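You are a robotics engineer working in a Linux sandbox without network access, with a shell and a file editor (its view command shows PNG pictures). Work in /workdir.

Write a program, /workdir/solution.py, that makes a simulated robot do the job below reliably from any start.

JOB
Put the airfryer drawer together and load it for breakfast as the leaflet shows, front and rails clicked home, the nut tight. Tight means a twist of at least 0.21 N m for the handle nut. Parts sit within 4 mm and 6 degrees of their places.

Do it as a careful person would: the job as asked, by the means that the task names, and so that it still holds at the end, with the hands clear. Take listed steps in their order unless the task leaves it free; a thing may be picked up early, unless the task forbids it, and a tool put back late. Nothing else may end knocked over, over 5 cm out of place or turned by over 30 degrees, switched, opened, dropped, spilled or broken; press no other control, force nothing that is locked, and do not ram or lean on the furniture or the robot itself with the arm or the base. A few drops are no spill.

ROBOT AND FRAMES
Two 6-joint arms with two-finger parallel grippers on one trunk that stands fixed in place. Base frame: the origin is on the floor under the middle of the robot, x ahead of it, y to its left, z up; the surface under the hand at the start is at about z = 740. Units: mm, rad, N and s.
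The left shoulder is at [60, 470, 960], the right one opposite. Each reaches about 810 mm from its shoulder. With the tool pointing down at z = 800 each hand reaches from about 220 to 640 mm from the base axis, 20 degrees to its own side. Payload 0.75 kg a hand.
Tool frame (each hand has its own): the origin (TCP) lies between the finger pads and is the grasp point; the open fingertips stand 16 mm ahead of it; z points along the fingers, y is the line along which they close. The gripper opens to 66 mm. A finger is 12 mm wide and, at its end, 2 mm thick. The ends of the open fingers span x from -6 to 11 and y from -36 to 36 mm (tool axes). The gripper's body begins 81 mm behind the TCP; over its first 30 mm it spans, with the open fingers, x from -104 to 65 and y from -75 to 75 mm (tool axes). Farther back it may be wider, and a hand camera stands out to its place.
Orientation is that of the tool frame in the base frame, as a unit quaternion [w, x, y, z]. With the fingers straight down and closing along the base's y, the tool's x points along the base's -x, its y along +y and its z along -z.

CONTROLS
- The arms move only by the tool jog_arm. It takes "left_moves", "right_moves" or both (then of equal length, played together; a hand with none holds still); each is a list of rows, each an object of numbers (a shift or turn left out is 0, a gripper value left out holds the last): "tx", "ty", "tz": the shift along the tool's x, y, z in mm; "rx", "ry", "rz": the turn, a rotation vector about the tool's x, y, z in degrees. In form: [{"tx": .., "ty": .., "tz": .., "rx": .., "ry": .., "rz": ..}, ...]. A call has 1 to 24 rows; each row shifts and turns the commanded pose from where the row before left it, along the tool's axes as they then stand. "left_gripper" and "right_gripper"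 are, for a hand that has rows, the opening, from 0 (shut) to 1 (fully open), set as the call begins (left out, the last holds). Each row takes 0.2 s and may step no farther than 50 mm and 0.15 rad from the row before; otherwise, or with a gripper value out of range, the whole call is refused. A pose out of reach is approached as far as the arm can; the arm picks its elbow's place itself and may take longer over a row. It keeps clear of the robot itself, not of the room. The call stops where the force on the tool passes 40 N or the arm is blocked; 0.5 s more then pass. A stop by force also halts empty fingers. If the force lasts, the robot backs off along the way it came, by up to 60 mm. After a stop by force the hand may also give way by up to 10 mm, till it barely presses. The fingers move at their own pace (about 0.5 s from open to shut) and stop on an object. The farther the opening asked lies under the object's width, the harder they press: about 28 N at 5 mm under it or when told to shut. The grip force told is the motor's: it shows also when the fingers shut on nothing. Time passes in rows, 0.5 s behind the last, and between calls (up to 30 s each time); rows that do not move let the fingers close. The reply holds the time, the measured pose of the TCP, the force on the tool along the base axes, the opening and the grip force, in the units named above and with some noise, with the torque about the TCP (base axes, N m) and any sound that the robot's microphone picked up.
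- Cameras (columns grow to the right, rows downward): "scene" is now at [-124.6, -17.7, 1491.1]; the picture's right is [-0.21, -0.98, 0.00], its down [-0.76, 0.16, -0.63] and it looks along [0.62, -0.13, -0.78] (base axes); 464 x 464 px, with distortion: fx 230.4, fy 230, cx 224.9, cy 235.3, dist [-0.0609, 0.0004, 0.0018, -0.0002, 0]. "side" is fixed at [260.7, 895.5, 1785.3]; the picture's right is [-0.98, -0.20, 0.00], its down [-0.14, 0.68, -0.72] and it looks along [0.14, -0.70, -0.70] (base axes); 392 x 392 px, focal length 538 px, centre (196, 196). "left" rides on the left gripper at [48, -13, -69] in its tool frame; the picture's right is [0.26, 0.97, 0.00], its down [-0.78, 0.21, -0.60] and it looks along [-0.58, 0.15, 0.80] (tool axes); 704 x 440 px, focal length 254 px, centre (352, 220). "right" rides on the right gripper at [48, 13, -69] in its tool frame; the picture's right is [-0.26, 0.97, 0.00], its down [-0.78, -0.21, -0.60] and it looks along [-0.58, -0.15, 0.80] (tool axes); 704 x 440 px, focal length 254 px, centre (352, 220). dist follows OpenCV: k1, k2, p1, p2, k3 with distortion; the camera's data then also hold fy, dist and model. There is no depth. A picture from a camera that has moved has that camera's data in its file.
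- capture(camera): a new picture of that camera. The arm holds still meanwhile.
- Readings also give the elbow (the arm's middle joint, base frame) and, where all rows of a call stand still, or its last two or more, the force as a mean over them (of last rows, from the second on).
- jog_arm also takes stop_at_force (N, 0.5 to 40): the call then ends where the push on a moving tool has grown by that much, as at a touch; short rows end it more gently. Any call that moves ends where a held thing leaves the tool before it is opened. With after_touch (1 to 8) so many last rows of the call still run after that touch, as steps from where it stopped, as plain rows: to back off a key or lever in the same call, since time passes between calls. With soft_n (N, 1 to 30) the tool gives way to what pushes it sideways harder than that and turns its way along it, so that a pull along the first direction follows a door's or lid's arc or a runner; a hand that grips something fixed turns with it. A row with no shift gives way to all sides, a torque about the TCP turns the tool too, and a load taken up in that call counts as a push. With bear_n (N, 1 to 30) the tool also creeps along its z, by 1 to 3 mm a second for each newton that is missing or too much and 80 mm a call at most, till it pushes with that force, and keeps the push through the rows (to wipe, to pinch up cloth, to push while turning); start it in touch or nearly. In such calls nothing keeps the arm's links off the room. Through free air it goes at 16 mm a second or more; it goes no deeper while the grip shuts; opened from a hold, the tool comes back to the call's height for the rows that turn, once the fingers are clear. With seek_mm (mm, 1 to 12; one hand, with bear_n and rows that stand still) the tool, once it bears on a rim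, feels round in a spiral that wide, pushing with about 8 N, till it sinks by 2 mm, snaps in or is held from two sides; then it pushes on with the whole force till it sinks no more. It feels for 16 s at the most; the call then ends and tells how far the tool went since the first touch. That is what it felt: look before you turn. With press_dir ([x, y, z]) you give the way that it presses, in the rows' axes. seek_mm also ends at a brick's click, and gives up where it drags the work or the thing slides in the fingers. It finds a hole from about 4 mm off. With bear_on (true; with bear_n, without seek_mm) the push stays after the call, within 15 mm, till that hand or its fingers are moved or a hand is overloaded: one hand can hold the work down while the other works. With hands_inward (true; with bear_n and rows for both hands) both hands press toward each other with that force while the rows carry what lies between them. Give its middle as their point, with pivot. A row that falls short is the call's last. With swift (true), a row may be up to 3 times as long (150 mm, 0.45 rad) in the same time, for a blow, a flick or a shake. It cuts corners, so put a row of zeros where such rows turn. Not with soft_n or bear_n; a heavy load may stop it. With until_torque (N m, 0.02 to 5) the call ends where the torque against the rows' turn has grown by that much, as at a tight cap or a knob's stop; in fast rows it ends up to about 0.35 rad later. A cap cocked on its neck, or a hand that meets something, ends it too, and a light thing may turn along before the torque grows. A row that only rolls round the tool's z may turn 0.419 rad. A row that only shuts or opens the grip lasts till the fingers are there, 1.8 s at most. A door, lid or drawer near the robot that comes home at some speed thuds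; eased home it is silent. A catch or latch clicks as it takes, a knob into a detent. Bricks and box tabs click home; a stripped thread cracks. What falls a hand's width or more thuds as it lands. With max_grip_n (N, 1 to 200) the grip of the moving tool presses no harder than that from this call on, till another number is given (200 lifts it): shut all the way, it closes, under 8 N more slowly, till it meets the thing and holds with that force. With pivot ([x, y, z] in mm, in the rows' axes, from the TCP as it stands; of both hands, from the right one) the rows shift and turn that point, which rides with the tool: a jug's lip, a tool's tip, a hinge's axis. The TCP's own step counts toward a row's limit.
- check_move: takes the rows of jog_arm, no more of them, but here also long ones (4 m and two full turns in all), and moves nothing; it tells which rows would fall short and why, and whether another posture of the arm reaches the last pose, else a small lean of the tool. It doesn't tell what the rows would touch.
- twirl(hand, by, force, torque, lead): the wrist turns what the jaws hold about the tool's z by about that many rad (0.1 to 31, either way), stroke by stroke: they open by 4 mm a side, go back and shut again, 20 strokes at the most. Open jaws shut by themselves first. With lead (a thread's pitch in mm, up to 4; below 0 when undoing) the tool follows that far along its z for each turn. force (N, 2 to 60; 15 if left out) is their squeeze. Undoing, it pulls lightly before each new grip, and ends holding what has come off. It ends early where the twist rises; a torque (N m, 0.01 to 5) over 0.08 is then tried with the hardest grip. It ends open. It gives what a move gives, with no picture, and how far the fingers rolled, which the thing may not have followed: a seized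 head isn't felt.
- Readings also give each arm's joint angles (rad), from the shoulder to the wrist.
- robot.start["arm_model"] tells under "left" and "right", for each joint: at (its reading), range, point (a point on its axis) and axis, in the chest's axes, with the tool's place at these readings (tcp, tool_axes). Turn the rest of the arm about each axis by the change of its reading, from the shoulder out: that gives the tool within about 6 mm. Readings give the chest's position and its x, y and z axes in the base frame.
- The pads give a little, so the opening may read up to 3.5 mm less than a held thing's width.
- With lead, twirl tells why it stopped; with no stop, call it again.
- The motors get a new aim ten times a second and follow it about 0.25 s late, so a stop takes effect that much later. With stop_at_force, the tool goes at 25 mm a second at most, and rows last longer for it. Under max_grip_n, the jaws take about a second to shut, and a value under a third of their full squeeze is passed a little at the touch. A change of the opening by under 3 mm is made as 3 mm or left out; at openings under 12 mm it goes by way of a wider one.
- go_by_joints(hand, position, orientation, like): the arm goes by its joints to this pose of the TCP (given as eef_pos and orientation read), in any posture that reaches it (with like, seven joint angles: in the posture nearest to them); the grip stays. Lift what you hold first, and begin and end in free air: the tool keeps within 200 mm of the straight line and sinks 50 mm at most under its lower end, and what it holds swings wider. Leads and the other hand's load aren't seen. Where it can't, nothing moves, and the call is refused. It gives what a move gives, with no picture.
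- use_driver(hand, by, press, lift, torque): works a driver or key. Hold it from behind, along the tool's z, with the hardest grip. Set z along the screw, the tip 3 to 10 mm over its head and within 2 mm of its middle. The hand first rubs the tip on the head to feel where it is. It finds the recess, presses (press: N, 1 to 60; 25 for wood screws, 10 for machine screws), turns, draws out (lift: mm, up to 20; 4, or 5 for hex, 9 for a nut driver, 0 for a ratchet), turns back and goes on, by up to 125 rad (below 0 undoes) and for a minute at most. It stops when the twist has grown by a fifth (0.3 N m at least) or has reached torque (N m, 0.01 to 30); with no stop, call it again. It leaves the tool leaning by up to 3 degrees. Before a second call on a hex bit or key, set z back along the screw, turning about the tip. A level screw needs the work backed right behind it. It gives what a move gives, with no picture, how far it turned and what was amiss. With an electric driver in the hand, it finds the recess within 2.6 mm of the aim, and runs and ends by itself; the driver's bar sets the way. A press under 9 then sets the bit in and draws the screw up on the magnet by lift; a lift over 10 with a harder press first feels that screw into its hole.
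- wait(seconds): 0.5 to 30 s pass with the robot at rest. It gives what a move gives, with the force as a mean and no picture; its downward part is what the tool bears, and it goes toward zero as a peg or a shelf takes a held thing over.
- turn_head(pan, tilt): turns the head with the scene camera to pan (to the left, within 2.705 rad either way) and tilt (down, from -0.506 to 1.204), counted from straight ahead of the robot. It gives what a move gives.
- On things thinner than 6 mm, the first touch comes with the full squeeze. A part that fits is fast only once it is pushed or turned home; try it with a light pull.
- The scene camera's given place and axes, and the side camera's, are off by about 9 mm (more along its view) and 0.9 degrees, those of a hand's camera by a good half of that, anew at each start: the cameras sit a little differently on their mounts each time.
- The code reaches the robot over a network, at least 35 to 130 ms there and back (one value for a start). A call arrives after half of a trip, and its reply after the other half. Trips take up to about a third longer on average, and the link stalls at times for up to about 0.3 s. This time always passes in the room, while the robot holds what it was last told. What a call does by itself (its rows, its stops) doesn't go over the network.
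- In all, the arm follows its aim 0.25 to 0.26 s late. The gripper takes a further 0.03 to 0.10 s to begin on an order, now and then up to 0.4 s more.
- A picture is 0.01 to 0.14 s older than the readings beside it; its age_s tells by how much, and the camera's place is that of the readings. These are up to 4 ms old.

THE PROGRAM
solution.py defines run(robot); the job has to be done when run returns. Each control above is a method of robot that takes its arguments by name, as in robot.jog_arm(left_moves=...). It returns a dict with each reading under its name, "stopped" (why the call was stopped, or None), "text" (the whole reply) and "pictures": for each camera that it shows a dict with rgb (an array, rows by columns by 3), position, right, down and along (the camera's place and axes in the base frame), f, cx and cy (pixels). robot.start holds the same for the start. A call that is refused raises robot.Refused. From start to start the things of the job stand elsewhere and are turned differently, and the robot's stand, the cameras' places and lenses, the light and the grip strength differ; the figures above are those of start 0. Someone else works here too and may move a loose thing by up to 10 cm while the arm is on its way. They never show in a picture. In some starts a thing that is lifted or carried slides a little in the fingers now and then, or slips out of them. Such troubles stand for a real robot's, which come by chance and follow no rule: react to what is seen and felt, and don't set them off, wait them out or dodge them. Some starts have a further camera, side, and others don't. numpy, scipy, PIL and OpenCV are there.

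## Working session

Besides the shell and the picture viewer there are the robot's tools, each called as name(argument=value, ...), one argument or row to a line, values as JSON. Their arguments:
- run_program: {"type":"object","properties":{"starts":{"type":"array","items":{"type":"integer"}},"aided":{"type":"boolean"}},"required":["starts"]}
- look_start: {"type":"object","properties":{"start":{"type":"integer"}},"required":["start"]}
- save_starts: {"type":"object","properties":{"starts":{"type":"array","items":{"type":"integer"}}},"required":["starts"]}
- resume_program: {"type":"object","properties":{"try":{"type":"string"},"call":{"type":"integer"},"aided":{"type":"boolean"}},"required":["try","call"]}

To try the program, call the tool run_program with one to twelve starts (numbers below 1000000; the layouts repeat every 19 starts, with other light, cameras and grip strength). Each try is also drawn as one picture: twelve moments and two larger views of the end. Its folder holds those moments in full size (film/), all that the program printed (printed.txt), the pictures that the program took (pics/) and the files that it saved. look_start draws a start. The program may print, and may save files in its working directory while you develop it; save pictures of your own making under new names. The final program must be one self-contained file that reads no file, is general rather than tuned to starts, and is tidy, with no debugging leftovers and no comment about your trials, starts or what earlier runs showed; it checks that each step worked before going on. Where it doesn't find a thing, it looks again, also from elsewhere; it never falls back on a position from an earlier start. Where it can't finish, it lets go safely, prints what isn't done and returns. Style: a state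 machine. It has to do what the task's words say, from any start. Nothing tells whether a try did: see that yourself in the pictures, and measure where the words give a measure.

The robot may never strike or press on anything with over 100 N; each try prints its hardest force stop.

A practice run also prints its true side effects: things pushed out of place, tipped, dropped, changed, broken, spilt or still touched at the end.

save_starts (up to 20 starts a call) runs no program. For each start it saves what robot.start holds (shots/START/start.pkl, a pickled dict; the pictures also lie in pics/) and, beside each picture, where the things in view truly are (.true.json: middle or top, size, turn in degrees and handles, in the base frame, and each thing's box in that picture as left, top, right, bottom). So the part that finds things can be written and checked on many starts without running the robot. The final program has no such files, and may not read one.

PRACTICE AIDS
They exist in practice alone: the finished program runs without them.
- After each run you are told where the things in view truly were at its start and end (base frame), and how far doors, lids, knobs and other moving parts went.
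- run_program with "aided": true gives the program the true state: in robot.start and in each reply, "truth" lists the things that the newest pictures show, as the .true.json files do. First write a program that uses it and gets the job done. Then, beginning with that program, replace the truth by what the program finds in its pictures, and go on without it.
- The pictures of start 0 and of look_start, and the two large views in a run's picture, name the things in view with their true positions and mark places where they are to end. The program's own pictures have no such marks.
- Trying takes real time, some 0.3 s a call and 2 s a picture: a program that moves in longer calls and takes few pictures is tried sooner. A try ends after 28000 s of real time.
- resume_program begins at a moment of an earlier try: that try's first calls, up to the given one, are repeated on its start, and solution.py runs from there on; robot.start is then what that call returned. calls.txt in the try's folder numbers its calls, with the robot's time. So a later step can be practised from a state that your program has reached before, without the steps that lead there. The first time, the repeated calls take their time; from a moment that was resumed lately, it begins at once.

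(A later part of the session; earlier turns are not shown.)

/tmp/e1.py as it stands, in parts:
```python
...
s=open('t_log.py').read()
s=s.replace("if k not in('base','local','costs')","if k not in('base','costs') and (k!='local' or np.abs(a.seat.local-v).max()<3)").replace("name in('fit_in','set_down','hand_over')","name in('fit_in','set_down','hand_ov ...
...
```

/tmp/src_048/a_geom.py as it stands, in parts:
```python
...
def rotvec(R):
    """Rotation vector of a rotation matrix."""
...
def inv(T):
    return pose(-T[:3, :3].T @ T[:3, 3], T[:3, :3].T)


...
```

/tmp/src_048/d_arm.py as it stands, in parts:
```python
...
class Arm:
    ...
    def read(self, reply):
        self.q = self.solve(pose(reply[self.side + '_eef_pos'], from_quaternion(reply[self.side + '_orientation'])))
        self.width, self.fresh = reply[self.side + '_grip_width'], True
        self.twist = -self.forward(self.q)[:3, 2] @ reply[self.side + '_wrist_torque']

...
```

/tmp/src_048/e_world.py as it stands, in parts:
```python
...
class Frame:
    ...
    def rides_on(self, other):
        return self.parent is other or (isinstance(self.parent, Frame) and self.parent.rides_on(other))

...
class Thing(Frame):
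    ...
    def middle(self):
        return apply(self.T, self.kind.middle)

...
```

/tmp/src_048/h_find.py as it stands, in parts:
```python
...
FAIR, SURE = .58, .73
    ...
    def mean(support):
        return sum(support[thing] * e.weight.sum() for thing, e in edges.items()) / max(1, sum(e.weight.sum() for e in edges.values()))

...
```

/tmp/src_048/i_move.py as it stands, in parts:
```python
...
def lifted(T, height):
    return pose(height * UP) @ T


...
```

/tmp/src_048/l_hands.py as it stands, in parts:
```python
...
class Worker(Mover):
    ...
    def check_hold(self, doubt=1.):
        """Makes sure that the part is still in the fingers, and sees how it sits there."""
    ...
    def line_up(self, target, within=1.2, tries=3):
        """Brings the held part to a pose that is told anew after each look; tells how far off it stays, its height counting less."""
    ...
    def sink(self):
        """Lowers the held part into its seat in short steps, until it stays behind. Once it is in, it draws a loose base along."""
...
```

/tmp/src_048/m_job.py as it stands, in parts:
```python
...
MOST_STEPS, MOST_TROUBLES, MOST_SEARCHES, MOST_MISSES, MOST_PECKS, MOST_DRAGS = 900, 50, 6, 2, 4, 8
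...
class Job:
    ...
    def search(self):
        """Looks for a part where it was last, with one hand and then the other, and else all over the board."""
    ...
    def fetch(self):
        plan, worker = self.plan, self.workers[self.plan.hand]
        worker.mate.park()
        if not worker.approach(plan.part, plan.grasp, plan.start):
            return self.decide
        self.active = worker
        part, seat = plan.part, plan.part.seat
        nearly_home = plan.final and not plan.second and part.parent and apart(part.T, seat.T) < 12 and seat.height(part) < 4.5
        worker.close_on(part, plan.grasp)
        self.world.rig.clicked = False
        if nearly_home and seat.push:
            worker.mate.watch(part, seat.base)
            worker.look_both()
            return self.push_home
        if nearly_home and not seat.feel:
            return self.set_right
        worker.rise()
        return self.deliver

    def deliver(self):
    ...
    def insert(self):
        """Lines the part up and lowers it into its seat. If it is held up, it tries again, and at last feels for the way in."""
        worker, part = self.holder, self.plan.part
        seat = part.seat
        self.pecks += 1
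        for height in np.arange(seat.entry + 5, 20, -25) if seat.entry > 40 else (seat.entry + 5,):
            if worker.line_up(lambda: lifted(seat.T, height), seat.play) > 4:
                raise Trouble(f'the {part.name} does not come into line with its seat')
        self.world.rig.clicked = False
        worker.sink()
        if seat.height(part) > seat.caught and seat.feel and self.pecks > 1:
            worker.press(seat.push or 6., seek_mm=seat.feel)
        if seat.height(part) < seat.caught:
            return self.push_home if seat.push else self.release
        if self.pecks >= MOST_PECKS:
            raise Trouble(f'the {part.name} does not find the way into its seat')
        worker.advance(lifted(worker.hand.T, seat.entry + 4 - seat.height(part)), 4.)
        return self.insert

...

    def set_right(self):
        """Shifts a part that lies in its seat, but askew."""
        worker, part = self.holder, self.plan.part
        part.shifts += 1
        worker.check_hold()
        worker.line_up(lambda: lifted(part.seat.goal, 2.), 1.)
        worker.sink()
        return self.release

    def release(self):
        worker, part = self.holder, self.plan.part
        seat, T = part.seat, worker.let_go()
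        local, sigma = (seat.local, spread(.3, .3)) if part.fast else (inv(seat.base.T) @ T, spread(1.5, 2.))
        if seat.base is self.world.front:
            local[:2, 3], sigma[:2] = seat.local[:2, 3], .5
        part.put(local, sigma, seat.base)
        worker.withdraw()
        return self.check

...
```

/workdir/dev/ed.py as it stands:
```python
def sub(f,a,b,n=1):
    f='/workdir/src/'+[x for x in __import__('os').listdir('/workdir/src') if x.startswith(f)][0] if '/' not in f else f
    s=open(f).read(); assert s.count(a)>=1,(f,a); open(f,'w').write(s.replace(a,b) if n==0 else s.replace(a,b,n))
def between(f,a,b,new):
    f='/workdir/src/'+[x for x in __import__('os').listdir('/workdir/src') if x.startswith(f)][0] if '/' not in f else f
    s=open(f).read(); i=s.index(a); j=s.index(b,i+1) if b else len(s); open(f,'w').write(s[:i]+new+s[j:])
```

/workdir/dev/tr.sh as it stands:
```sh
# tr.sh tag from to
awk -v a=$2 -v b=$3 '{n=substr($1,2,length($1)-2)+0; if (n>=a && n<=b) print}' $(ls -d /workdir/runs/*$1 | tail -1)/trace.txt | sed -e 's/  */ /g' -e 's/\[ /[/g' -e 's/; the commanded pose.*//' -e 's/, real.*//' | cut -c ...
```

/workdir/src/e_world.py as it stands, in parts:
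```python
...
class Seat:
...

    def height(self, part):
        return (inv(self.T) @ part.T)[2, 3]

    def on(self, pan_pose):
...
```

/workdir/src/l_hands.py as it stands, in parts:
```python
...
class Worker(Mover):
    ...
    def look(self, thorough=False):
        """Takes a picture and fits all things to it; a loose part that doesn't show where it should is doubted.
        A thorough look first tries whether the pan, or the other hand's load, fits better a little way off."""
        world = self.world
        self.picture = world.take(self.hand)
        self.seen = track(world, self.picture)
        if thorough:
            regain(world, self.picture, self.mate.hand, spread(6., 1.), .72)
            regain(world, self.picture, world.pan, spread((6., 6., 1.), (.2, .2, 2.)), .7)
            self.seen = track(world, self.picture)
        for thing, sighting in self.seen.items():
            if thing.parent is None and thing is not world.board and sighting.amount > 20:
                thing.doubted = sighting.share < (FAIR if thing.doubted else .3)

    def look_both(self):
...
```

```bash
cd /workdir/dev; export OMP_NUM_THREADS=1 OPENBLAS_NUM_THREADS=1 PYTHONPATH=.:$PYTHONPATH; python3 ends.py 049; cat ends.py; sh tr.sh 049_start314 1060 1112 200
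```

```text
313 plate [0.2 1.9]y0 own [0.7 1.8] moulds [0.4 1.9] max 2.4 own [0.8 2.2] handle 0.8y-2.7 own -2.8 spit y [-0.4 -0.5  0.8  0.1] own -0.0
314 plate [ 1.  -1.1]y-1 own [ 1.5 -1.1] moulds [ 1.4 -0.8] max 2.0 own [ 2.  -1.2] handle 1.0y-2.7 own -2.6 spit y [-0.3  0.2  1.9  0.3] own 0.4
316 plate [-1.8  1.5]y-0 own [-1.7  1. ] moulds [-1.8  1. ] max 2.7 own [-1.8  1.1] handle 1.7y-3.2 own -3.3 spit y [-0.7 -0.2 -0.8 -0.3] own -1.2
317 plate [1.7 0.4]y1 own [-0.1  0. ] moulds [1.4 0.6] max 2.5 own [0.2 0.1] handle 1.1y-2.4 own -2.9 spit y [-1.2 -0.1  0.1  0.2] own -0.3
318 plate [0.9 0.9]y-0 own [-0.1  0.4] moulds [0.9 0.9] max 1.8 own [0.3 0.4] handle 1.2y-3.4 own -3.3 spit y [0.5 2.4 0.2 2. ] own 0.9
319 plate [-2.3 -0.4]y-0 own [-2.1  0.3] moulds [-2.2  0.1] max 2.6 own [-2.2  0.2] handle 0.9y-2.2 own -2.0 spit y [ 0.6  1.1 -0.5  0. ] own 0.6
321 plate [-0.1  1.8]y-1 own [0.6 1.7] moulds [0.4 1.9] max 2.7 own [0.4 2. ] handle 1.3y-2.7 own -2.1 spit y [ 0.7  1.7 -0.2  1.8] own 0.7
322 plate [-3.1  1.2]y-0 own [-2.1  0.8] moulds [-3.5  1.1] max 3.9 own [-2.3  1. ] handle 2.1y0.7 own 0.5 spit y [-1.   1.1 -0.7 -1.1] own -1.3
324 plate [-2.2  1.1]y-0 own [-1.9  1.3] moulds [-2.3  0.9] max 3.0 own [-1.8  1.1] handle 1.3y0.9 own 0.9 spit y [ 0.2  1.   1.4 -0.1] own 0.7
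325 plate [ 1.4 -1.9]y-0 own [ 1.  -1.5] moulds [ 2.1 -1.5] max 2.8 own [ 1.2 -1.4] handle 0.5y-2.1 own -1.9 spit y [ 0.1 -0.4  0.2  0.9] own 0.4
326 plate [0. 2.]y-0 own [-0.4  1.7] moulds [-0.5  2.2] max 2.7 own [-0.4  1.8] handle 2.0y1.8 own 1.3 spit y [2.2 1.3 0.9 1.9] own 1.3
328 plate [-1.3  1.5]y-0 own [-0.8  1.1] moulds [-1.1  1.2] max 2.3 own [-0.7  1.2] handle 1.1y-2.2 own -2.0 spit y [-1.  -0.8 -0.3 -0.7] own -0.9
"""ends.py run : true end offsets by part, and the program's own"""
from lib import *
np.set_printoptions(precision=1)
def offsets(truth):
    pan=[t for t in truth if t['name']=='fryer pan'][0];items=[]
    P=pose(np.array(pan['centre'])-[0,0,41],rz(pan['yaw']*DEG))@pose((-11.5,0,0))
    for t in truth:
        if t['name'] in PLACES:
            c=apply(inv(P),t['centre']);p=min(PLACES[t['name']],key=lambda p:np.linalg.norm(c-p[:3]))
            items.append((t['name'].split()[-1],p,c,0 if p[3] is None else wrap(t['yaw']-pan['yaw'],p[3] or 360)))
    fixed=[i for i in items if i[0] in('front','rail','nut') and np.linalg.norm(i[2]-i[1][:3])<5]
    A=np.array([i[1][:2] for i in fixed]+[(11.5,0)],float);B=np.array([i[2][:2] for i in fixed]+[(11.5,0)])
    a,b=A-A.mean(0),B-B.mean(0);th=np.sum(a[:,0]*b[:,1]-a[:,1]*b[:,0])/max(np.sum(a*a),1);Rz=rz(-th)[:2,:2]
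    return [(n,np.r_[Rz@(c[:2]-B.mean(0))+A.mean(0)-p[:2],c[2]-p[2]],y-th/DEG) for n,p,c,y in items]
if __name__=='__main__':
  for d in sorted(glob.glob(f'/workdir/runs/{sys.argv[1]}*/log.pk')):
    tag=d.split('/')[-2];L=load(tag);tr=L[-1][3].get('truth')
    if not tr or L[-1][0]<900: continue
    O=offsets(tr);w=thaw(open(folder(tag)+'/state_end.pk','rb').read(),Replay.__new__(Replay).__class__(tag)).world
    g=lambda n:[o for o in O if o[0]==n]
    own=lambda p:(inv(p.seat.goal)@p.T)[:2,3]
    print(tag[-3:],'plate',*[f'{o[1][:2]}y{o[2]:.0f}' for o in g('plate')],'own',own(w.plate),'moulds',np.mean([o[1][:2] for o in g('mould')],0),f"max {max(np.linalg.norm(o[1]) for o in g('mould')):.1f}",'own',np.mean([own(m) for m in w.moulds],0),
      'handle',*[f'{np.linalg.norm(o[1]):.1f}y{o[2]:.1f}' for o in g('handle')],f'own {yaw_of(w.handle.local)/DEG:.1f}','spit y',np.array([o[1][1] for o in g('spit')]),'own',np.array([own(s)[1] for s in w.spits]).mean().round(1))
[1062] closed 21.4 [-1.6 0. 0.2] rot[0. -0.2 -0. ]
[1063] jog_arm: stopped in row 6 (right hand): the held thing left the tool
[1063] !! fetch: the right hand was stopped in lifting: stopped in row 6 (right hand): the held thing left the tool
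[1063] == recover (1891 s
[1064] look r spit:0.48/23 grip [-2.3 0.6 -1.3] rot[0.2 1.6 0.5] w0.0
[1064] !! recover: the spit has left the fingers
[1064] == recover (1891 s
[1064] == search spit (1891 s
[1067] look r board:0.86/48 front:0.75/62 
[1067] == fetch spit cost 0.9 right tilt 0 at [0. 0. 0.5] final (1896 s
[1070] look r board:0.86/27 spit:0.84/46 
[1072] look r spit:0.83/60 
[1080] closed 21.4 [0.3 0. -0. ] rot[0. 0.1 -0. ]
[1082] look r spit:0.81/58 grip [-1.4 -0.2 -0.7] rot[-1.8 2. -0. ] w21.4
[1082] == fit_in spit (1920 s
[1085] look r front:0.83/33 plate:0.80/34 spit:0.84/27 spit:0.84/28 spit:0.82/54 handle:0.84/41 seat [0.8 1.2 32.5] rot[-0.2 -1.8 0.3] grip [-1.2 -0.1 -0.4] rot[-1.1 1.5 -0.1] w21.4
[1085] vagueness 4.98
[1087] look l board:0.85/60 pan:0.75/42 plate:0.84/25 spit:0.75/40 spit:0.82/50 spit:0.83/46 spit:0.83/37 rail:0.77/46 rail:0.79/71 seat [0.6 1.5 33.4] rot[-1.6 -3.1 0. ]
[1088] look r front:0.83/33 plate:0.83/32 spit:0.83/26 spit:0.86/28 spit:0.84/58 handle:0.84/41 seat [1.1 1.5 33. ] rot[-1.5 -6.3 0.1] grip [-0.3 -0.9 0.1] rot[-5.5 0.2 -0.3] w21.4
[1088] !! fit_in: the pan is not where it was
[1088] == recover (1933 s
[1089] look r front:0.84/33 plate:0.83/30 spit:0.84/26 spit:0.86/28 spit:0.84/58 handle:0.84/41 seat [1.1 1.1 33.1] rot[-1.2 -7.5 0.2] grip [-0.8 -1.1 0.1] rot[-6.8 0.5 -0.2] w21.4
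[1091] look r board:0.86/32 pan:0.38/28 front:0.82/35 plate:0.85/34 spit:0.85/28 spit:0.85/29 spit:0.83/53 handle:0.85/40 seat [2.2 -0.5 61.8] rot[-1.1 -2.9 0.2] grip [-0.9 -0.2 -0.4] rot[-1.8 1.1 -0.
[1091] == search pan (1937 s
[1097] look l board:0.85/66 pan:0.82/30 plate:0.86/58 spit:0.85/47 spit:0.84/47 spit:0.81/44 rail:0.79/76 rail:0.84/74 
[1097] == think_again (1951 s
[1097] == fit_in spit (1951 s
[1100] look r board:0.85/25 front:0.84/32 plate:0.83/30 spit:0.84/27 spit:0.86/28 spit:0.84/54 handle:0.84/41 seat [-0.6 0.9 31.6] rot[0.2 -1.2 0.1] grip [-1.1 -0.1 -0.4] rot[-1.2 1.1 -0.2] w21.4
[1100] vagueness 4.77
[1104] look l board:0.85/49 pan:0.82/33 plate:0.84/26 spit:0.79/57 spit:0.84/53 spit:0.83/48 spit:0.82/42 rail:0.77/62 rail:0.79/71 seat [-0.4 0.4 31.4] rot[-0.8 -1.8 -0.2]
[1105] look r board:0.86/25 front:0.84/33 plate:0.84/28 spit:0.84/27 spit:0.85/29 spit:0.83/58 handle:0.84/41 seat [-0.4 0.5 31.3] rot[-0.8 -5.2 -0. ] grip [-0.5 -0.8 -0. ] rot[-5.2 0.1 -0.4] w21.4
[1105] !! fit_in: the pan is not where it was
[1105] == recover (1973 s
[1106] look r board:0.86/25 front:0.85/33 plate:0.84/29 spit:0.84/27 spit:0.85/29 spit:0.85/58 handle:0.84/41 seat [-0.4 0.1 31.3] rot[-0.4 -6.3 0.1] grip [-0.9 -1. 0. ] rot[-6.3 0.5 -0.2] w21.4
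[1108] look r board:0.86/33 pan:0.48/29 front:0.81/34 plate:0.85/33 spit:0.83/28 spit:0.86/30 spit:0.83/52 handle:0.84/40 seat [-0.5 0.7 60.5] rot[-0.1 -2.3 0.1] grip [-0.9 -0.3 -0.4] rot[-2.4 0.8 -0.
[1108] == search pan (1978 s
[1112] look l board:0.85/51 pan:0.81/31 plate:0.86/57 spit:0.85/43 spit:0.83/47 spit:0.84/46 rail:0.79/75 rail:0.83/66 
[1112] == think_again (1990 s
[1112] == set_down spit (1990 s
```

```bash
cd /workdir/dev; cat f.sh; for t in 049_start322 049_start319; do grep -n "== fit_in plate\|== set_right\|sits plate" ../runs/$t/trace.txt | cut -c1-120; done; awk '/== fit_in plate/{f=1} f{print} /sits plate/{if(f) exit}' ../runs/049_start322/trace.txt | sed 's/look \(.\) .* seat/look \1 seat/' | cut -c1-260
```

```text
sh tr.sh $1 $2 $3 240 | grep -v vagueness | sed -e 's/board:[0-9./]* //; s/mould:[0-9./]* //g; s/spit:[0-9./]* //g; s/handle:[0-9./]* //; s/nut:[0-9./]* //; s/plate:[0-9./]* //; s/front:[0-9./]* //; s/grip.*//' | cut -c1-150
192:[758] == fit_in plate (1328 s, real 1254, cpu 113)
211:[791]   sits plate [-0.9 -0.3  0.9] rot[ 0.2  0.1 -0. ]
282:[933] == set_right plate (1588 s, real 1470, cpu 142)
292:[953]   sits plate [-2.   0.2  1.2] rot[-0.1  0.2 -0.3]
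450:[1239]   sits plate [-2.1  0.8  1.1] rot[-0.2  0.3 -0.3]
183:[636] == fit_in plate (1187 s, real 1195, cpu 129)
205:[673]   sits plate [-2.9  2.1  0.4] rot[-0.   0.1 -0.1]
211:[689] == set_right plate (1264 s, real 1267, cpu 136)
221:[708]   sits plate [-1.4 -1.1  0.2] rot[0.1 0.  0.1]
440:[1115]   sits plate [-2.1  0.3  0.2] rot[ 0.1  0.1 -0.2]
[758] == fit_in plate (1328 s, real 1254, cpu 113)
[761]   look l seat [ 0.1 -2.2 88.3] rot[-0.3  0.3  0.2] grip [-2.7 -0.2 -1.3] rot[-0.3 -0.4  0.2] w9.4
[761]   vagueness 7.29
[764]   look r seat [-3.9 -2.3 90.3] rot[ 0.1 -0.3  0.2]
[765]   look l seat [-3.8 -2.1 90.2] rot[-0.  -0.3  0.2] grip [-2.8 -0.2 -1.3] rot[-0.3 -0.3  0.2] w9.4
[765] == insert  (1344 s, real 1268, cpu 115)
[769]   look r seat [-2.4  0.6 75.6] rot[0.2 0.4 0.1]
[770]   look l seat [-1.3  0.5 75.1] rot[ 0.1  0.4 -0. ] grip [-2.8 -0.2 -1.3] rot[-0.3 -0.3  0.2] w9.4
[772]   look r seat [-1.1  0.4 48.6] rot[ 0.  -0.  -0.1]
[773]   look l seat [-0.8 -1.4 48.6] rot[-0.1 -0.  -0.3] grip [-2.7 -0.1 -1.3] rot[-0.2 -0.3  0.2] w9.4
[775]   look r seat [-0.6  0.3 23.1] rot[-0. -0. -0.]
[776]   look l seat [-0.2  1.5 23. ] rot[ 0.   0.1 -0. ] grip [-2.8 -0.1 -1.3] rot[-0.2 -0.3  0.1] w9.4
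[785]   sink 20:1.8,-0.1,1.2 17:2.1,-0.8,-2.5 14:0.1,0.2,0.2 11:0.8,-0.3,-0.3 8:-0.3,1.6,1.4 5:-0.4,0.9,-0.4 2:-0.4,1.1,1.3 -1:-0.3,0.6,1.8 -4:-0.7,1.0,4.8
[786]   look l seat [0.1 0.6 0.6] rot[0.  0.2 0.1] grip [-2.8 -0.1 -1.3] rot[-0.4 -0.5  0.1] w9.4
[787]   look r seat [-1.2  1.3  0.9] rot[ 0.   0.1 -0. ]
[787] == release  (1366 s, real 1291, cpu 118)
[789] == check  (1370 s, real 1292, cpu 118)
[790]   look r pan:0.78/62 front:0.80/30 plate:0.80/48 
[791]   look l pan:0.85/45 plate:0.80/135 spit:0.85/28 rail:0.77/29 
[791]   sits plate [-0.9 -0.3  0.9] rot[ 0.2  0.1 -0. ]
```

```bash
cd /workdir/dev; sed -n '211,292p' ../runs/049_start322/trace.txt | grep "==\|sits\|sink" | cut -c1-200; sed -n '282,292p' ../runs/049_start322/trace.txt | sed 's/look \(.\) .* seat/look \1 seat/' | cut -c1-200;  sed -n '183,221p' ../runs/049_start319/trace.txt | sed 's/look \(.\) .* seat/look \1 seat/' | cut -c1-200 | tail -22
```

```text
[791]   sits plate [-0.9 -0.3  0.9] rot[ 0.2  0.1 -0. ]
[791] == fetch teal mould cost 0.4 left tilt -20 at [ -5.5 -20.4  33. ] final (1370 s, real 1296, cpu 119)
[806] == fit_in teal mould (1399 s, real 1310, cpu 120)
[809] == insert  (1405 s, real 1316, cpu 121)
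[821]   sink 17:0.3,1.5,0.5 14:1.8,-1.0,-1.8 11:1.2,-0.3,-1.1 7:-0.2,-0.4,0.2 4:-1.3,-0.4,1.3 1:-0.7,-0.3,2.2 -2:-0.9,0.1,3.7 -5:-1.4,0.4,6.4
[822] == release  (1419 s, real 1327, cpu 122)
[824] == check  (1423 s, real 1330, cpu 122)
[825]   sits teal mould [ 0.3 -0.   2.4] rot[ 0.3  0.8 -0. ]
[825] == fetch teal mould cost 0.0 left tilt 0 at [ 5.5 20.4 33. ] final (1423 s, real 1334, cpu 124)
[838] == fit_in teal mould (1445 s, real 1346, cpu 125)
[841] == insert  (1453 s, real 1353, cpu 126)
[852]   sink 17:0.4,-0.5,-1.6 14:0.9,-0.0,-1.0 11:-0.8,-0.7,-0.1 8:-0.7,0.2,-0.4 5:-0.1,1.4,0.5 2:0.2,1.9,1.1 -1:-0.0,2.1,2.9 -4:-0.1,2.3,5.4
[853] == release  (1465 s, real 1366, cpu 128)
[855] == check  (1470 s, real 1368, cpu 128)
[856]   sits teal mould [ 0.1 -1.1  1.8] rot[-1.5 -0.2 -0. ]
[856] == fetch orange mould cost 0.1 left tilt 0 at [ -0.  -21.1  33. ] final (1470 s, real 1370, cpu 129)
[867] == fit_in orange mould (1490 s, real 1385, cpu 131)
[870] == insert  (1499 s, real 1395, cpu 132)
[887]   sink 16:0.6,0.6,1.0 13:-0.9,0.3,1.0 10:0.9,0.4,0.2 6:1.2,0.9,0.1 3:0.6,1.1,0.1 0:0.4,1.3,2.0 -3:0.4,1.5,4.7
[888] == release  (1520 s, real 1413, cpu 134)
[890] == check  (1524 s, real 1415, cpu 134)
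[891]   sits orange mould [-0.   0.   2.3] rot[ 0.8  0.7 -0. ]
[891] == fetch orange mould cost 0.1 left tilt 0 at [20.4 -5.5 33. ] final (1524 s, real 1418, cpu 135)
[904] == fit_in orange mould (1545 s, real 1430, cpu 137)
[907] == insert  (1553 s, real 1437, cpu 138)
[917]   sink 17:-0.1,-0.6,-1.3 14:-1.0,0.4,0.8 11:-0.7,-0.5,0.8 8:-0.7,-0.3,1.3 4:-0.7,1.3,1.4 1:-0.4,0.7,1.2 -2:-0.5,0.9,4.0 -5:-0.5,1.1,6.2
[918] == release  (1564 s, real 1452, cpu 140)
[920] == check  (1569 s, real 1455, cpu 140)
[921]   sits orange mould [-1.  -0.6  1.7] rot[-0.3  1.   0. ]
[921] == fetch plate cost 0.1 left tilt -10 at [ 0.  0. 39.] final (1569 s, real 1460, cpu 141)
[933] == set_right plate (1588 s, real 1470, cpu 142)
[949]   sink 0:-0.1,-0.4,0.6 -3:-0.2,-1.3,2.0 -6:-0.6,-1.0,4.9
[950] == release  (1607 s, real 1502, cpu 146)
[952] == check  (1611 s, real 1504, cpu 146)
[953]   sits plate [-2.   0.2  1.2] rot[-0.1  0.2 -0.3]
[933] == set_right plate (1588 s, real 1470, cpu 142)
[934]   look l seat [-1.5  0.5  0.5] rot[ 0.   0.1 -0.3] grip [-1.1 -0.2 -0.9] rot[-0.2  0.   0.2] w9.4
[938]   look l seat [0.6 0.1 0.9] rot[0.8 0.  0. ] grip [-1.8 -0.  -1.1] rot[-0.1  0.7  0.2] w9.4
[942]   look l seat [0.4 1.3 3. ] rot[ 1.1 -0.1  0.3] grip [-2.3 -0.  -1.3] rot[-0.2  1.9  0.3] w9.4
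[946]   look l seat [-0.7  1.7  3.5] rot[ 1.   0.4 -0.1] grip [-2.5  0.1 -1.2] rot[0.3 2.7 0.3] w9.4
[949]   sink 0:-0.1,-0.4,0.6 -3:-0.2,-1.3,2.0 -6:-0.6,-1.0,4.9
[950]   look l seat [-0.6  0.   0.4] rot[ 0.   0.2 -0.2] grip [-1.7  0.  -0.6] rot[0.4 2.8 0.1] w9.4
[950] == release  (1607 s, real 1502, cpu 146)
[952] == check  (1611 s, real 1504, cpu 146)
[953]   look l pan:0.86/42 plate:0.80/104 mould:0.70/41 mould:0.75/62 spit:0.84/28 rail:0.79/27 
[953]   sits plate [-2.   0.2  1.2] rot[-0.1  0.2 -0.3]
[669] == release  (1227 s, real 1245, cpu 134)
[671] == check  (1232 s, real 1247, cpu 134)
[672]   look r board:0.85/39 pan:0.83/53 front:0.85/28 plate:0.85/70 rail:0.81/34 
[673]   look l pan:0.82/56 plate:0.81/145 rail:0.80/51 
[673] !! check: the plate does not sit in its place
[673]   sits plate [-2.9  2.1  0.4] rot[-0.   0.1 -0.1]
[673] == recover  (1232 s, real 1251, cpu 135)
[673] == fetch plate cost 0.3 right tilt -20 at [ 0.  0. 39.] final (1232 s, real 1251, cpu 135)
[680]   look r board:0.86/27 pan:0.76/57 plate:0.83/131 
[682]   look r pan:0.79/26 plate:0.82/143 
[689]   closed 9.6 [-0.6 -0.   0.3] rot[ 0.  -0.1  0. ]
[689] == set_right plate (1264 s, real 1267, cpu 136)
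[690]   look r seat [-2.9  1.9 -0.1] rot[ 0.   0.1 -0. ] grip [0.4 0.1 0.2] rot[ 0.1 -0.   0.1] w9.6
[694]   look r seat [-0.   1.8  0.9] rot[ 0.1  0.  -0.1] grip [0.3 0.1 0.2] rot[0.  0.3 0. ] w9.6
[698]   look r seat [-0.1  2.1  1. ] rot[ 0.4  0.1 -0.1] grip [0.3 0.1 0.2] rot[-0.   0.3  0. ] w9.6
[702]   look r seat [-0.2  0.3  0.7] rot[0.  0.2 0.1] grip [0.3 0.1 0.2] rot[-0.   0.4  0. ] w9.6
[704]   sink -2:-0.8,-1.8,2.6 -5:-0.9,-2.0,5.3
[705]   look r seat [-0.9 -1.1 -0.2] rot[ 0.   0.3 -0. ] grip [0.4 0.1 0.2] rot[ 0.1 -0.1  0. ] w9.6
[705] == release  (1280 s, real 1280, cpu 137)
[707] == check  (1284 s, real 1282, cpu 137)
[708]   look r board:0.86/25 pan:0.83/54 plate:0.84/137 
[708]   sits plate [-1.4 -1.1  0.2] rot[0.1 0.  0.1]
```

```bash
cd /workdir/dev; cat > plates.py <<'EOF'
import glob,re,sys
import numpy as np
out=[]
for run in sys.argv[2:]:
  for f in sorted(glob.glob(f'/workdir/runs/{run}*/trace.txt')):
    L=open(f).read().split('\n')
    for k,l in enumerate(L):
        m=re.search(r'sits '+sys.argv[1]+r' \[(.*?)\]',l)
        if not m: continue
        j=k
        while j>0 and '== release' not in L[j] and k-j<8: j-=1
        if '== release' not in L[j]: continue
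        b=re.search(r'seat \[(.*?)\]',L[j-1]);s=[x for x in L[j-4:j] if 'sink' in x]
        if not b: continue
        a,b=np.array(m[1].split(),float),np.array(b[1].split(),float)
        out.append((a,b))
        print(f.split('/')[-2][-3:],l.split(']')[0][1:],b[:2],a[:2],f'{np.hypot(*b[:2]):.1f} {np.hypot(*a[:2]):.1f} d {np.hypot(*(a-b)[:2]):.1f}',' '.join(s[0].split()[-3:]) if s else '')
A=np.array(out)[:,:,:2];print('rms before',np.sqrt((A[:,1]**2).sum(1).mean()),'after',np.sqrt((A[:,0]**2).sum(1).mean()),'diff',np.sqrt(((A[:,0]-A[:,1])**2).sum(1).mean()))
EOF
python3 plates.py plate 047 048 049
```

```text
300 734 [-2.6  1.8] [-2.2  2.3] 3.2 3.2 d 0.6 2:-1.7,1.9,2.4 -1:-1.0,0.8,2.6 -4:-1.3,1.0,5.1
300 770 [-0.9 -0.9] [ 0.1 -0. ] 1.3 0.1 d 1.3 sink -2:-0.4,-1.1,2.3 -5:-0.6,-1.4,4.8
302 659 [-0.2 -0. ] [1.  0.5] 0.2 1.1 d 1.3 3:0.9,-0.4,0.4 0:0.7,-0.4,1.6 -3:0.4,-0.3,4.3
303 613 [-1.9 -0.5] [-2.  -0.7] 2.0 2.1 d 0.2 1:-1.1,0.4,1.5 -2:-1.4,0.7,3.0 -5:-1.4,0.8,5.6
304 726 [-1.4  0. ] [-1.4  0.3] 1.4 1.4 d 0.3 0:-0.9,0.4,0.3 -3:-0.8,0.4,3.1 -6:-0.9,0.5,6.0
305 610 [-1.5  1.2] [-1.5  1.6] 1.9 2.2 d 0.4 2:-1.1,0.7,2.2 -1:0.1,0.0,1.8 -4:-0.2,0.3,4.6
306 713 [-0.3  0.3] [-0.2 -0.1] 0.4 0.2 d 0.4 1:1.0,-1.0,0.1 -2:-0.2,-0.1,2.2 -5:-0.2,-0.1,5.1
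307 689 [1.3 0.6] [ 1.  -0.3] 1.4 1.0 d 0.9 3:0.6,0.2,2.0 -0:0.1,-0.7,1.0 -3:0.3,-0.5,3.9
307 875 [-1.7  0.9] [-2.1  1.6] 1.9 2.6 d 0.8 sink -1:-1.0,0.0,2.2 -4:-1.1,0.3,4.7
308 717 [-0.5  1.1] [-1.   1.5] 1.2 1.8 d 0.6 3:1.0,-0.1,1.0 0:0.9,0.2,2.1 -3:0.5,0.5,4.1
308 879 [-0.7 -1.5] [-2.4 -0.3] 1.7 2.4 d 2.1 sink -1:0.2,-0.4,0.9 -4:-0.1,-0.9,3.8
309 744 [-2.3 -0.1] [-2.3 -0.3] 2.3 2.3 d 0.2 3:-1.0,0.7,1.0 0:-1.3,0.3,1.9 -3:-1.9,0.7,3.6
310 755 [ 1.  -0.6] [ 0.7 -0.2] 1.2 0.7 d 0.5 2:0.7,-0.6,-0.2 -1:0.2,-0.4,1.9 -4:1.7,-0.2,4.6
312 726 [-1.6  3.3] [-1.9  3.4] 3.7 3.9 d 0.3 1:-0.7,1.8,1.1 -2:-0.8,1.8,2.9 -5:-1.0,2.0,5.6
312 753 [-0.5 -0.8] [-1.6 -0.3] 0.9 1.6 d 1.2 sink -1:0.5,-0.6,1.2 -4:-0.1,-1.0,4.1
312 917 [-0.5  0. ] [-1.6 -0.4] 0.5 1.6 d 1.2 sink -2:-0.0,-0.5,2.3 -5:-0.1,-0.4,4.8
315 676 [-0.4 -0.2] [-0.4  0.4] 0.4 0.6 d 0.6 2:1.2,-0.1,-1.5 -1:0.1,1.0,1.2 -4:-0.2,0.9,4.2
320 809 [-2.   1.7] [-1.9  0.7] 2.6 2.0 d 1.0 6:0.3,-1.0,0.0 3:-0.5,-0.2,1.0 -0:-2.4,0.3,3.6
320 994 [ 0.4 -1.3] [ 0.6 -1.1] 1.4 1.3 d 0.3 -0:0.6,-1.0,1.3 -3:-0.0,-1.1,2.7 -6:-0.3,-1.3,5.3
323 772 [0.5 1.5] [0.3 1.7] 1.6 1.7 d 0.3 2:-0.2,0.6,-0.6 -1:0.1,1.0,1.8 -4:0.3,1.0,4.7
327 658 [-0.  -0.6] [-0.2 -1. ] 0.6 1.0 d 0.4 2:0.1,-0.6,0.2 -1:0.1,-0.6,1.5 -4:0.4,-0.4,4.4
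330 660 [ 1.2 -1.2] [ 0.7 -0.9] 1.7 1.1 d 0.6 3:-0.2,-0.3,0.2 -0:1.1,-0.6,1.6 -3:1.3,-0.4,3.6
313 765 [1.2 1.9] [1.  1.9] 2.2 2.1 d 0.2 3:-0.8,0.3,-0.7 -0:1.5,1.7,2.5 -3:1.6,2.0,4.5
314 685 [ 2.1 -1.5] [ 1.4 -1.1] 2.6 1.8 d 0.8 3:0.2,-0.6,2.2 0:0.3,1.2,1.0 -3:2.3,-1.1,4.2
316 635 [-1.3  2.5] [-2.  3.] 2.8 3.6 d 0.9 2:0.4,-1.1,-0.4 -1:-1.8,1.5,1.3 -4:-1.6,1.5,4.3
316 659 [-2.   0.5] [-1.   0.5] 2.1 1.1 d 1.0 sink -1:-0.7,-0.1,1.3 -4:-0.9,-0.1,4.2
317 718 [-0.7 -0.1] [-0.3  0.2] 0.7 0.4 d 0.5 -0:-0.3,-0.3,0.4 -3:-0.0,0.1,3.4 -6:0.3,0.3,6.2
318 726 [2.  0.7] [2.1 0.7] 2.1 2.2 d 0.1 0:1.5,0.4,2.3 -3:1.9,1.2,3.1 -6:2.1,1.3,5.9
319 673 [-2.8  2.1] [-2.9  2.1] 3.5 3.6 d 0.1 3:0.5,0.1,-0.5 0:-1.2,1.0,1.7 -3:-1.5,1.5,3.6
319 708 [-0.9 -1.1] [-1.4 -1.1] 1.4 1.8 d 0.5 sink -2:-0.8,-1.8,2.6 -5:-0.9,-2.0,5.3
321 696 [0.7 1. ] [0.5 1. ] 1.2 1.1 d 0.2 3:-0.7,0.0,-0.0 0:-0.6,0.0,1.2 -3:1.3,1.5,4.2
321 885 [-0.3  1. ] [0.3 1.1] 1.0 1.1 d 0.6 sink -2:-1.3,0.4,2.6 -5:-1.4,0.1,4.9
322 791 [-1.2  1.3] [-0.9 -0.3] 1.8 0.9 d 1.6 2:-0.4,1.1,1.3 -1:-0.3,0.6,1.8 -4:-0.7,1.0,4.8
322 953 [-0.6  0. ] [-2.   0.2] 0.6 2.0 d 1.4 0:-0.1,-0.4,0.6 -3:-0.2,-1.3,2.0 -6:-0.6,-1.0,4.9
324 853 [1.8 1.4] [1.6 0.5] 2.3 1.7 d 0.9 2:-0.4,-0.5,0.5 -1:0.8,0.1,2.6 -4:1.1,0.2,5.4
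324 1020 [-1.6  1.4] [-1.9  1.4] 2.1 2.4 d 0.3 -0:-0.9,0.6,1.0 -3:-0.5,0.4,2.9 -6:-0.4,0.5,5.9
325 859 [0.9 0.6] [ 0.4 -0.1] 1.1 0.4 d 0.9 -0:0.4,-0.1,0.4 -3:0.4,-0.1,3.3 -6:0.8,-0.3,6.3
326 807 [1.9 1.1] [1.9 1.2] 2.2 2.2 d 0.1 1:0.4,-0.0,0.1 -2:-0.2,0.3,2.1 -5:1.0,0.9,5.1
326 980 [-1.1  0.9] [-0.4  1.8] 1.4 1.8 d 1.1 -1:-0.9,0.5,1.5 -4:-0.7,0.5,3.5 -7:-0.7,0.6,6.4
328 630 [-1.1  1. ] [-1.   0.8] 1.5 1.3 d 0.2 1:-0.0,-0.2,0.6 -2:-0.6,0.2,2.6 -5:-0.7,0.4,5.5
rms before 1.8466185312619385 after 1.9163115613072945 diff 0.8217359673277055
```

```bash
cd /workdir/dev; python3 plates.py spit 047 048 049 | awk '{print}' | sort -t']' -k3 | awk 'NR%1==0' | python3 -c "
import sys,re
import numpy as np
L=[l for l in sys.stdin]
R=[]
for l in L:
    m=re.findall(r'\[(.*?)\]',l)
    if len(m)>=2: R.append(np.r_[np.array(m[0].split(),float),np.array(m[1].split(),float)])
    else: print(l)
R=np.array(R);print(len(R),R.mean(0),R.std(0),(R[:,3]-R[:,1]).std(),np.sort(np.abs(R[:,3]))[-12:],np.sort(np.abs(R[:,1]))[-12:])
"; python3 plates.py 'teal mould' 047 048 049 | tail -1
```

```text
rms before 1.236399696912902 after 1.3307760563974322 diff 0.5170768038237952

114 [-0.22105263 -0.05526316 -0.28508772 -0.16842105] [0.40963691 1.14409944 0.42637445 1.21635895] 0.4315441791729139 [1.9 2.  2.  2.1 2.1 2.1 2.2 2.3 2.3 2.3 2.5 3.3] [1.8 1.8 1.9 1.9 1.9 1.9 1.9 2.  2.  2.  2.1 2.2]
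rms before 0.6763874629234342 after 0.927843120976201 diff 0.6998724373565718
```

```bash
cd /workdir/dev; cat > /tmp/e.py <<'EOF'
from ed import *
sub('l_','''        for thing, sighting in self.seen.items():
            if thing.parent is None and thing is not world.board and sighting.amount > 20:
                thing.doubted = sighting.share < (FAIR if thing.doubted else .3)
''','''        for part in world.parts:
            sightings = [sighting for thing, sighting in self.seen.items() if thing is part or thing.rides_on(part)]
            amount = sum(sighting.amount for sighting in sightings)
            if part.parent is None and amount > 20:
                part.doubted = sum(each.share * each.amount for each in sightings) < (FAIR if part.doubted else .3) * amount
''')
sub('m_','''        if nearly_home and not seat.feel:
            return self.set_right
''','''        if nearly_home and not seat.feel:
            part.shifts, self.pecks = part.shifts + 1, 0
            worker.check_hold()
            return self.set_right
''')
sub('m_','''            return self.push_home if seat.push else self.release
''','''            return self.push_home if seat.push else self.set_right if self.off_centre(part) else self.release
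''')
between('m_','    def set_right(self):','    def release(self):','''    def set_right(self):
        """Shifts a part that lies in its seat, but off its middle."""
        worker, part = self.holder, self.plan.part
        self.pecks += 1
        worker.line_up(lambda: lifted(part.seat.goal, 2.), 1., 2)
        worker.sink()
        return self.set_right if self.off_centre(part) else self.release

    def off_centre(self, part):
        """The plate and the spits have some play in their seats. The more tries they take, the more of it is granted."""
        return part.seat.base is self.world.pan and np.hypot(*part.local_to_seat[:2, 3]) > 1.3 + .15 * self.pecks

''')
sub('m_','np.hypot(*part.local_to_seat[:2, 3]) > 1.3 + .15 * self.pecks','np.hypot(*part.seat.offset(part)[:2, 3]) > 1.2 + .2 * self.pecks')
sub('e_','''    def height(self, part):
        return (inv(self.T) @ part.T)[2, 3]
''','''    def offset(self, part):
        return inv(self.T) @ part.T

    def height(self, part):
        return self.offset(part)[2, 3]
''')
EOF
PYTHONPATH=. python3 /tmp/e.py; grep -n "inv(.*seat.T) @" ../src/*.py; cat ed.py; grep -n "def set_right" -A16 ../src/m_job.py
```

```text
../src/l_hands.py:124:        over_seat = (inv(part.seat.T) @ part.T)[:3, 3]
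../src/l_hands.py:210:        offset = inv(part.seat.T) @ part.T
../src/l_hands.py:217:        offset = inv(rail.seat.T) @ rail.T
../src/m_job.py:343:        turn = np.linalg.norm(rotvec((inv(part.seat.T) @ part.T)[:3, :3])) / DEG
def sub(f,a,b,n=1):
    f='/workdir/src/'+[x for x in __import__('os').listdir('/workdir/src') if x.startswith(f)][0] if '/' not in f else f
    s=open(f).read(); assert s.count(a)>=1,(f,a); open(f,'w').write(s.replace(a,b) if n==0 else s.replace(a,b,n))
def between(f,a,b,new):
    f='/workdir/src/'+[x for x in __import__('os').listdir('/workdir/src') if x.startswith(f)][0] if '/' not in f else f
    s=open(f).read(); i=s.index(a); j=s.index(b,i+1) if b else len(s); open(f,'w').write(s[:i]+new+s[j:])
300:    def set_right(self):
301-        """Shifts a part that lies in its seat, but off its middle."""
302-        worker, part = self.holder, self.plan.part
303-        self.pecks += 1
304-        worker.line_up(lambda: lifted(part.seat.goal, 2.), 1., 2)
305-        worker.sink()
306-        return self.set_right if self.off_centre(part) else self.release
307-
308-    def off_centre(self, part):
309-        """The plate and the spits have some play in their seats. The more tries they take, the more of it is granted."""
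310-        return part.seat.base is self.world.pan and np.hypot(*part.seat.offset(part)[:2, 3]) > 1.2 + .2 * self.pecks
311-
312-    def release(self):
313-        worker, part = self.holder, self.plan.part
314-        seat, T = part.seat, worker.let_go()
315-        local, sigma = (seat.local, spread(.3, .3)) if part.fast else (inv(seat.base.T) @ T, spread(1.5, 2.))
316-        if seat.base is self.world.front:
```

```bash
cd /workdir/dev; cat > /tmp/e.py <<'EOF'
from ed import *
sub('l_','(inv(part.seat.T) @ part.T)[:3, 3]','part.seat.offset(part)[:3, 3]')
sub('l_','offset = inv(part.seat.T) @ part.T','offset = part.seat.offset(part)')
sub('l_','offset = inv(rail.seat.T) @ rail.T','offset = rail.seat.offset(rail)')
sub('m_','rotvec((inv(part.seat.T) @ part.T)[:3, :3])','rotvec(part.seat.offset(part)[:3, :3])')
between('m_','    def off_centre(self, part):','    def release(self):','''    def off_centre(self, part):
        """The plate and the spits have some play in their seats; the more tries they take, the more of it is granted."""
        off = np.hypot(*part.seat.offset(part)[:2, 3])
        return part.seat.base is self.world.pan and off > 1.2 + .2 * self.pecks and self.pecks <= MOST_PECKS

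''')
EOF
PYTHONPATH=. python3 /tmp/e.py; sh f.sh 049_start322 500 530; sh f.sh 049_start313 50 85;  sh f.sh 049_start313 960 1000
```

```text
[504] look l pan:0.83/31 
[509] == straighten (917 s
[512] look l pan:0.71/30 rail:0.83/43 
[514] !! straighten: the left hand was stopped: the pose is out of reach
[514] == recover (925 s
[515] == reach_nut (927 s
[522] look r pan:0.69/32 
[50] look l 
[54] look l pan:0.80/38 
[54] == arrange (134 s
[54] == fetch rail cost 2.3 right tilt 0 at [0. 0. 11.] to [629.6 -473.4] (134 s
[59] look r pan:0.85/27 rail:0.84/107 rail:0.78/62 
[61] look r rail:0.83/141 rail:0.80/63 
[65] closed 10.0 [0.8 0. -0.7] rot[0. -0.1 -0. ]
[67] look r rail:0.63/78 rail:0.81/73 
[67] !! fetch: the rail has left the fingers
[67] == recover (165 s
[67] == search rail (165 s
[70] look r pan:0.80/50 rail:0.85/66 
[70] == arrange (172 s
[70] == fetch rail cost 2.6 right tilt 10 at [0. 0. 11.] to [353.4 -475.4] (172 s
[74] look r rail:0.81/127 rail:0.78/73 
[76] look r rail:0.81/172 rail:0.82/80 
[82] closed 10.0 [0.6 -0. 0.2] rot[-0. -0.2 -0. ]
[84] look r rail:0.83/132 rail:0.82/82 
[84] == set_down rail (202 s
[963] closed 10.0 [0.5 -0. -0.1] rot[-0. 0. 0.]
[965] look l rail:0.79/82 
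[965] == fit_in rail (1631 s
[968] look l rail:0.82/46 rail:0.80/82 seat [-3.3 2.7 40.5] rot[0.3 0.4 0.3] 
[970] look r pan:0.76/37 rail:0.80/54 seat [-2.6 2.8 41.1] rot[0.2 0.1 0.2]
[971] look l rail:0.82/47 rail:0.80/83 seat [-3.1 2.6 41.1] rot[0.3 0.1 0.3] 
[971] == insert (1646 s
[975] look r pan:0.76/33 rail:0.81/50 seat [-2.4 -0.8 21.9] rot[-0.3 0.3 -0. ]
[976] look l rail:0.80/26 rail:0.81/83 seat [-2.5 -1.2 21.8] rot[-0.1 0.6 -0. ] 
[979] look r pan:0.77/33 rail:0.80/50 seat [0.8 0.5 22.6] rot[-0. -0. 0.]
[980] look l rail:0.82/28 rail:0.81/83 seat [0.5 0.4 22.6] rot[0.1 -0. 0.1] 
[989] sink 20:-0.3,-0.2,0.8 17:0.1,0.5,1.0 14:-1.0,-0.5,0.2 11:-1.2,-0.0,-0.5 8:-1.5,-0.4,-0.1 5:-0.2,0.5,-0.5 2:0.0,0.5,0.6 -1:-0.0,0.6,3.2 -4:0.1,0.
[990] look l rail:0.80/83 seat [-1.1 0.4 2.5] rot[0.2 0.9 0.2] 
[991] look r rail:0.82/43 seat [-0.3 0.3 2.2] rot[-0. 0.4 0. ]
[991] == push_home (1666 s
[994] look l rail:0.75/83 seat [1.3 0.5 -0.4] rot[-1.6 -0.1 -0.3] 
[995] look r rail:0.81/38 seat [1.1 0.5 0.8] rot[-1.4 -0.5 -0.3]
[995] == release (1670 s
[997] == check (1676 s
[998] look r pan:0.78/32 rail:0.83/62 
[999] look l pan:0.74/30 rail:0.82/48 rail:0.81/137 
[999] !! check: the rail does not sit in its place
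[999] sits rail [-0. -0.1 1.8] rot[-0.8 -0.3 -0.3]
[999] == recover (1676 s
[999] == fetch rail cost 2.7 right tilt 0 at [0. 0. 24.5] final (1676 s
```

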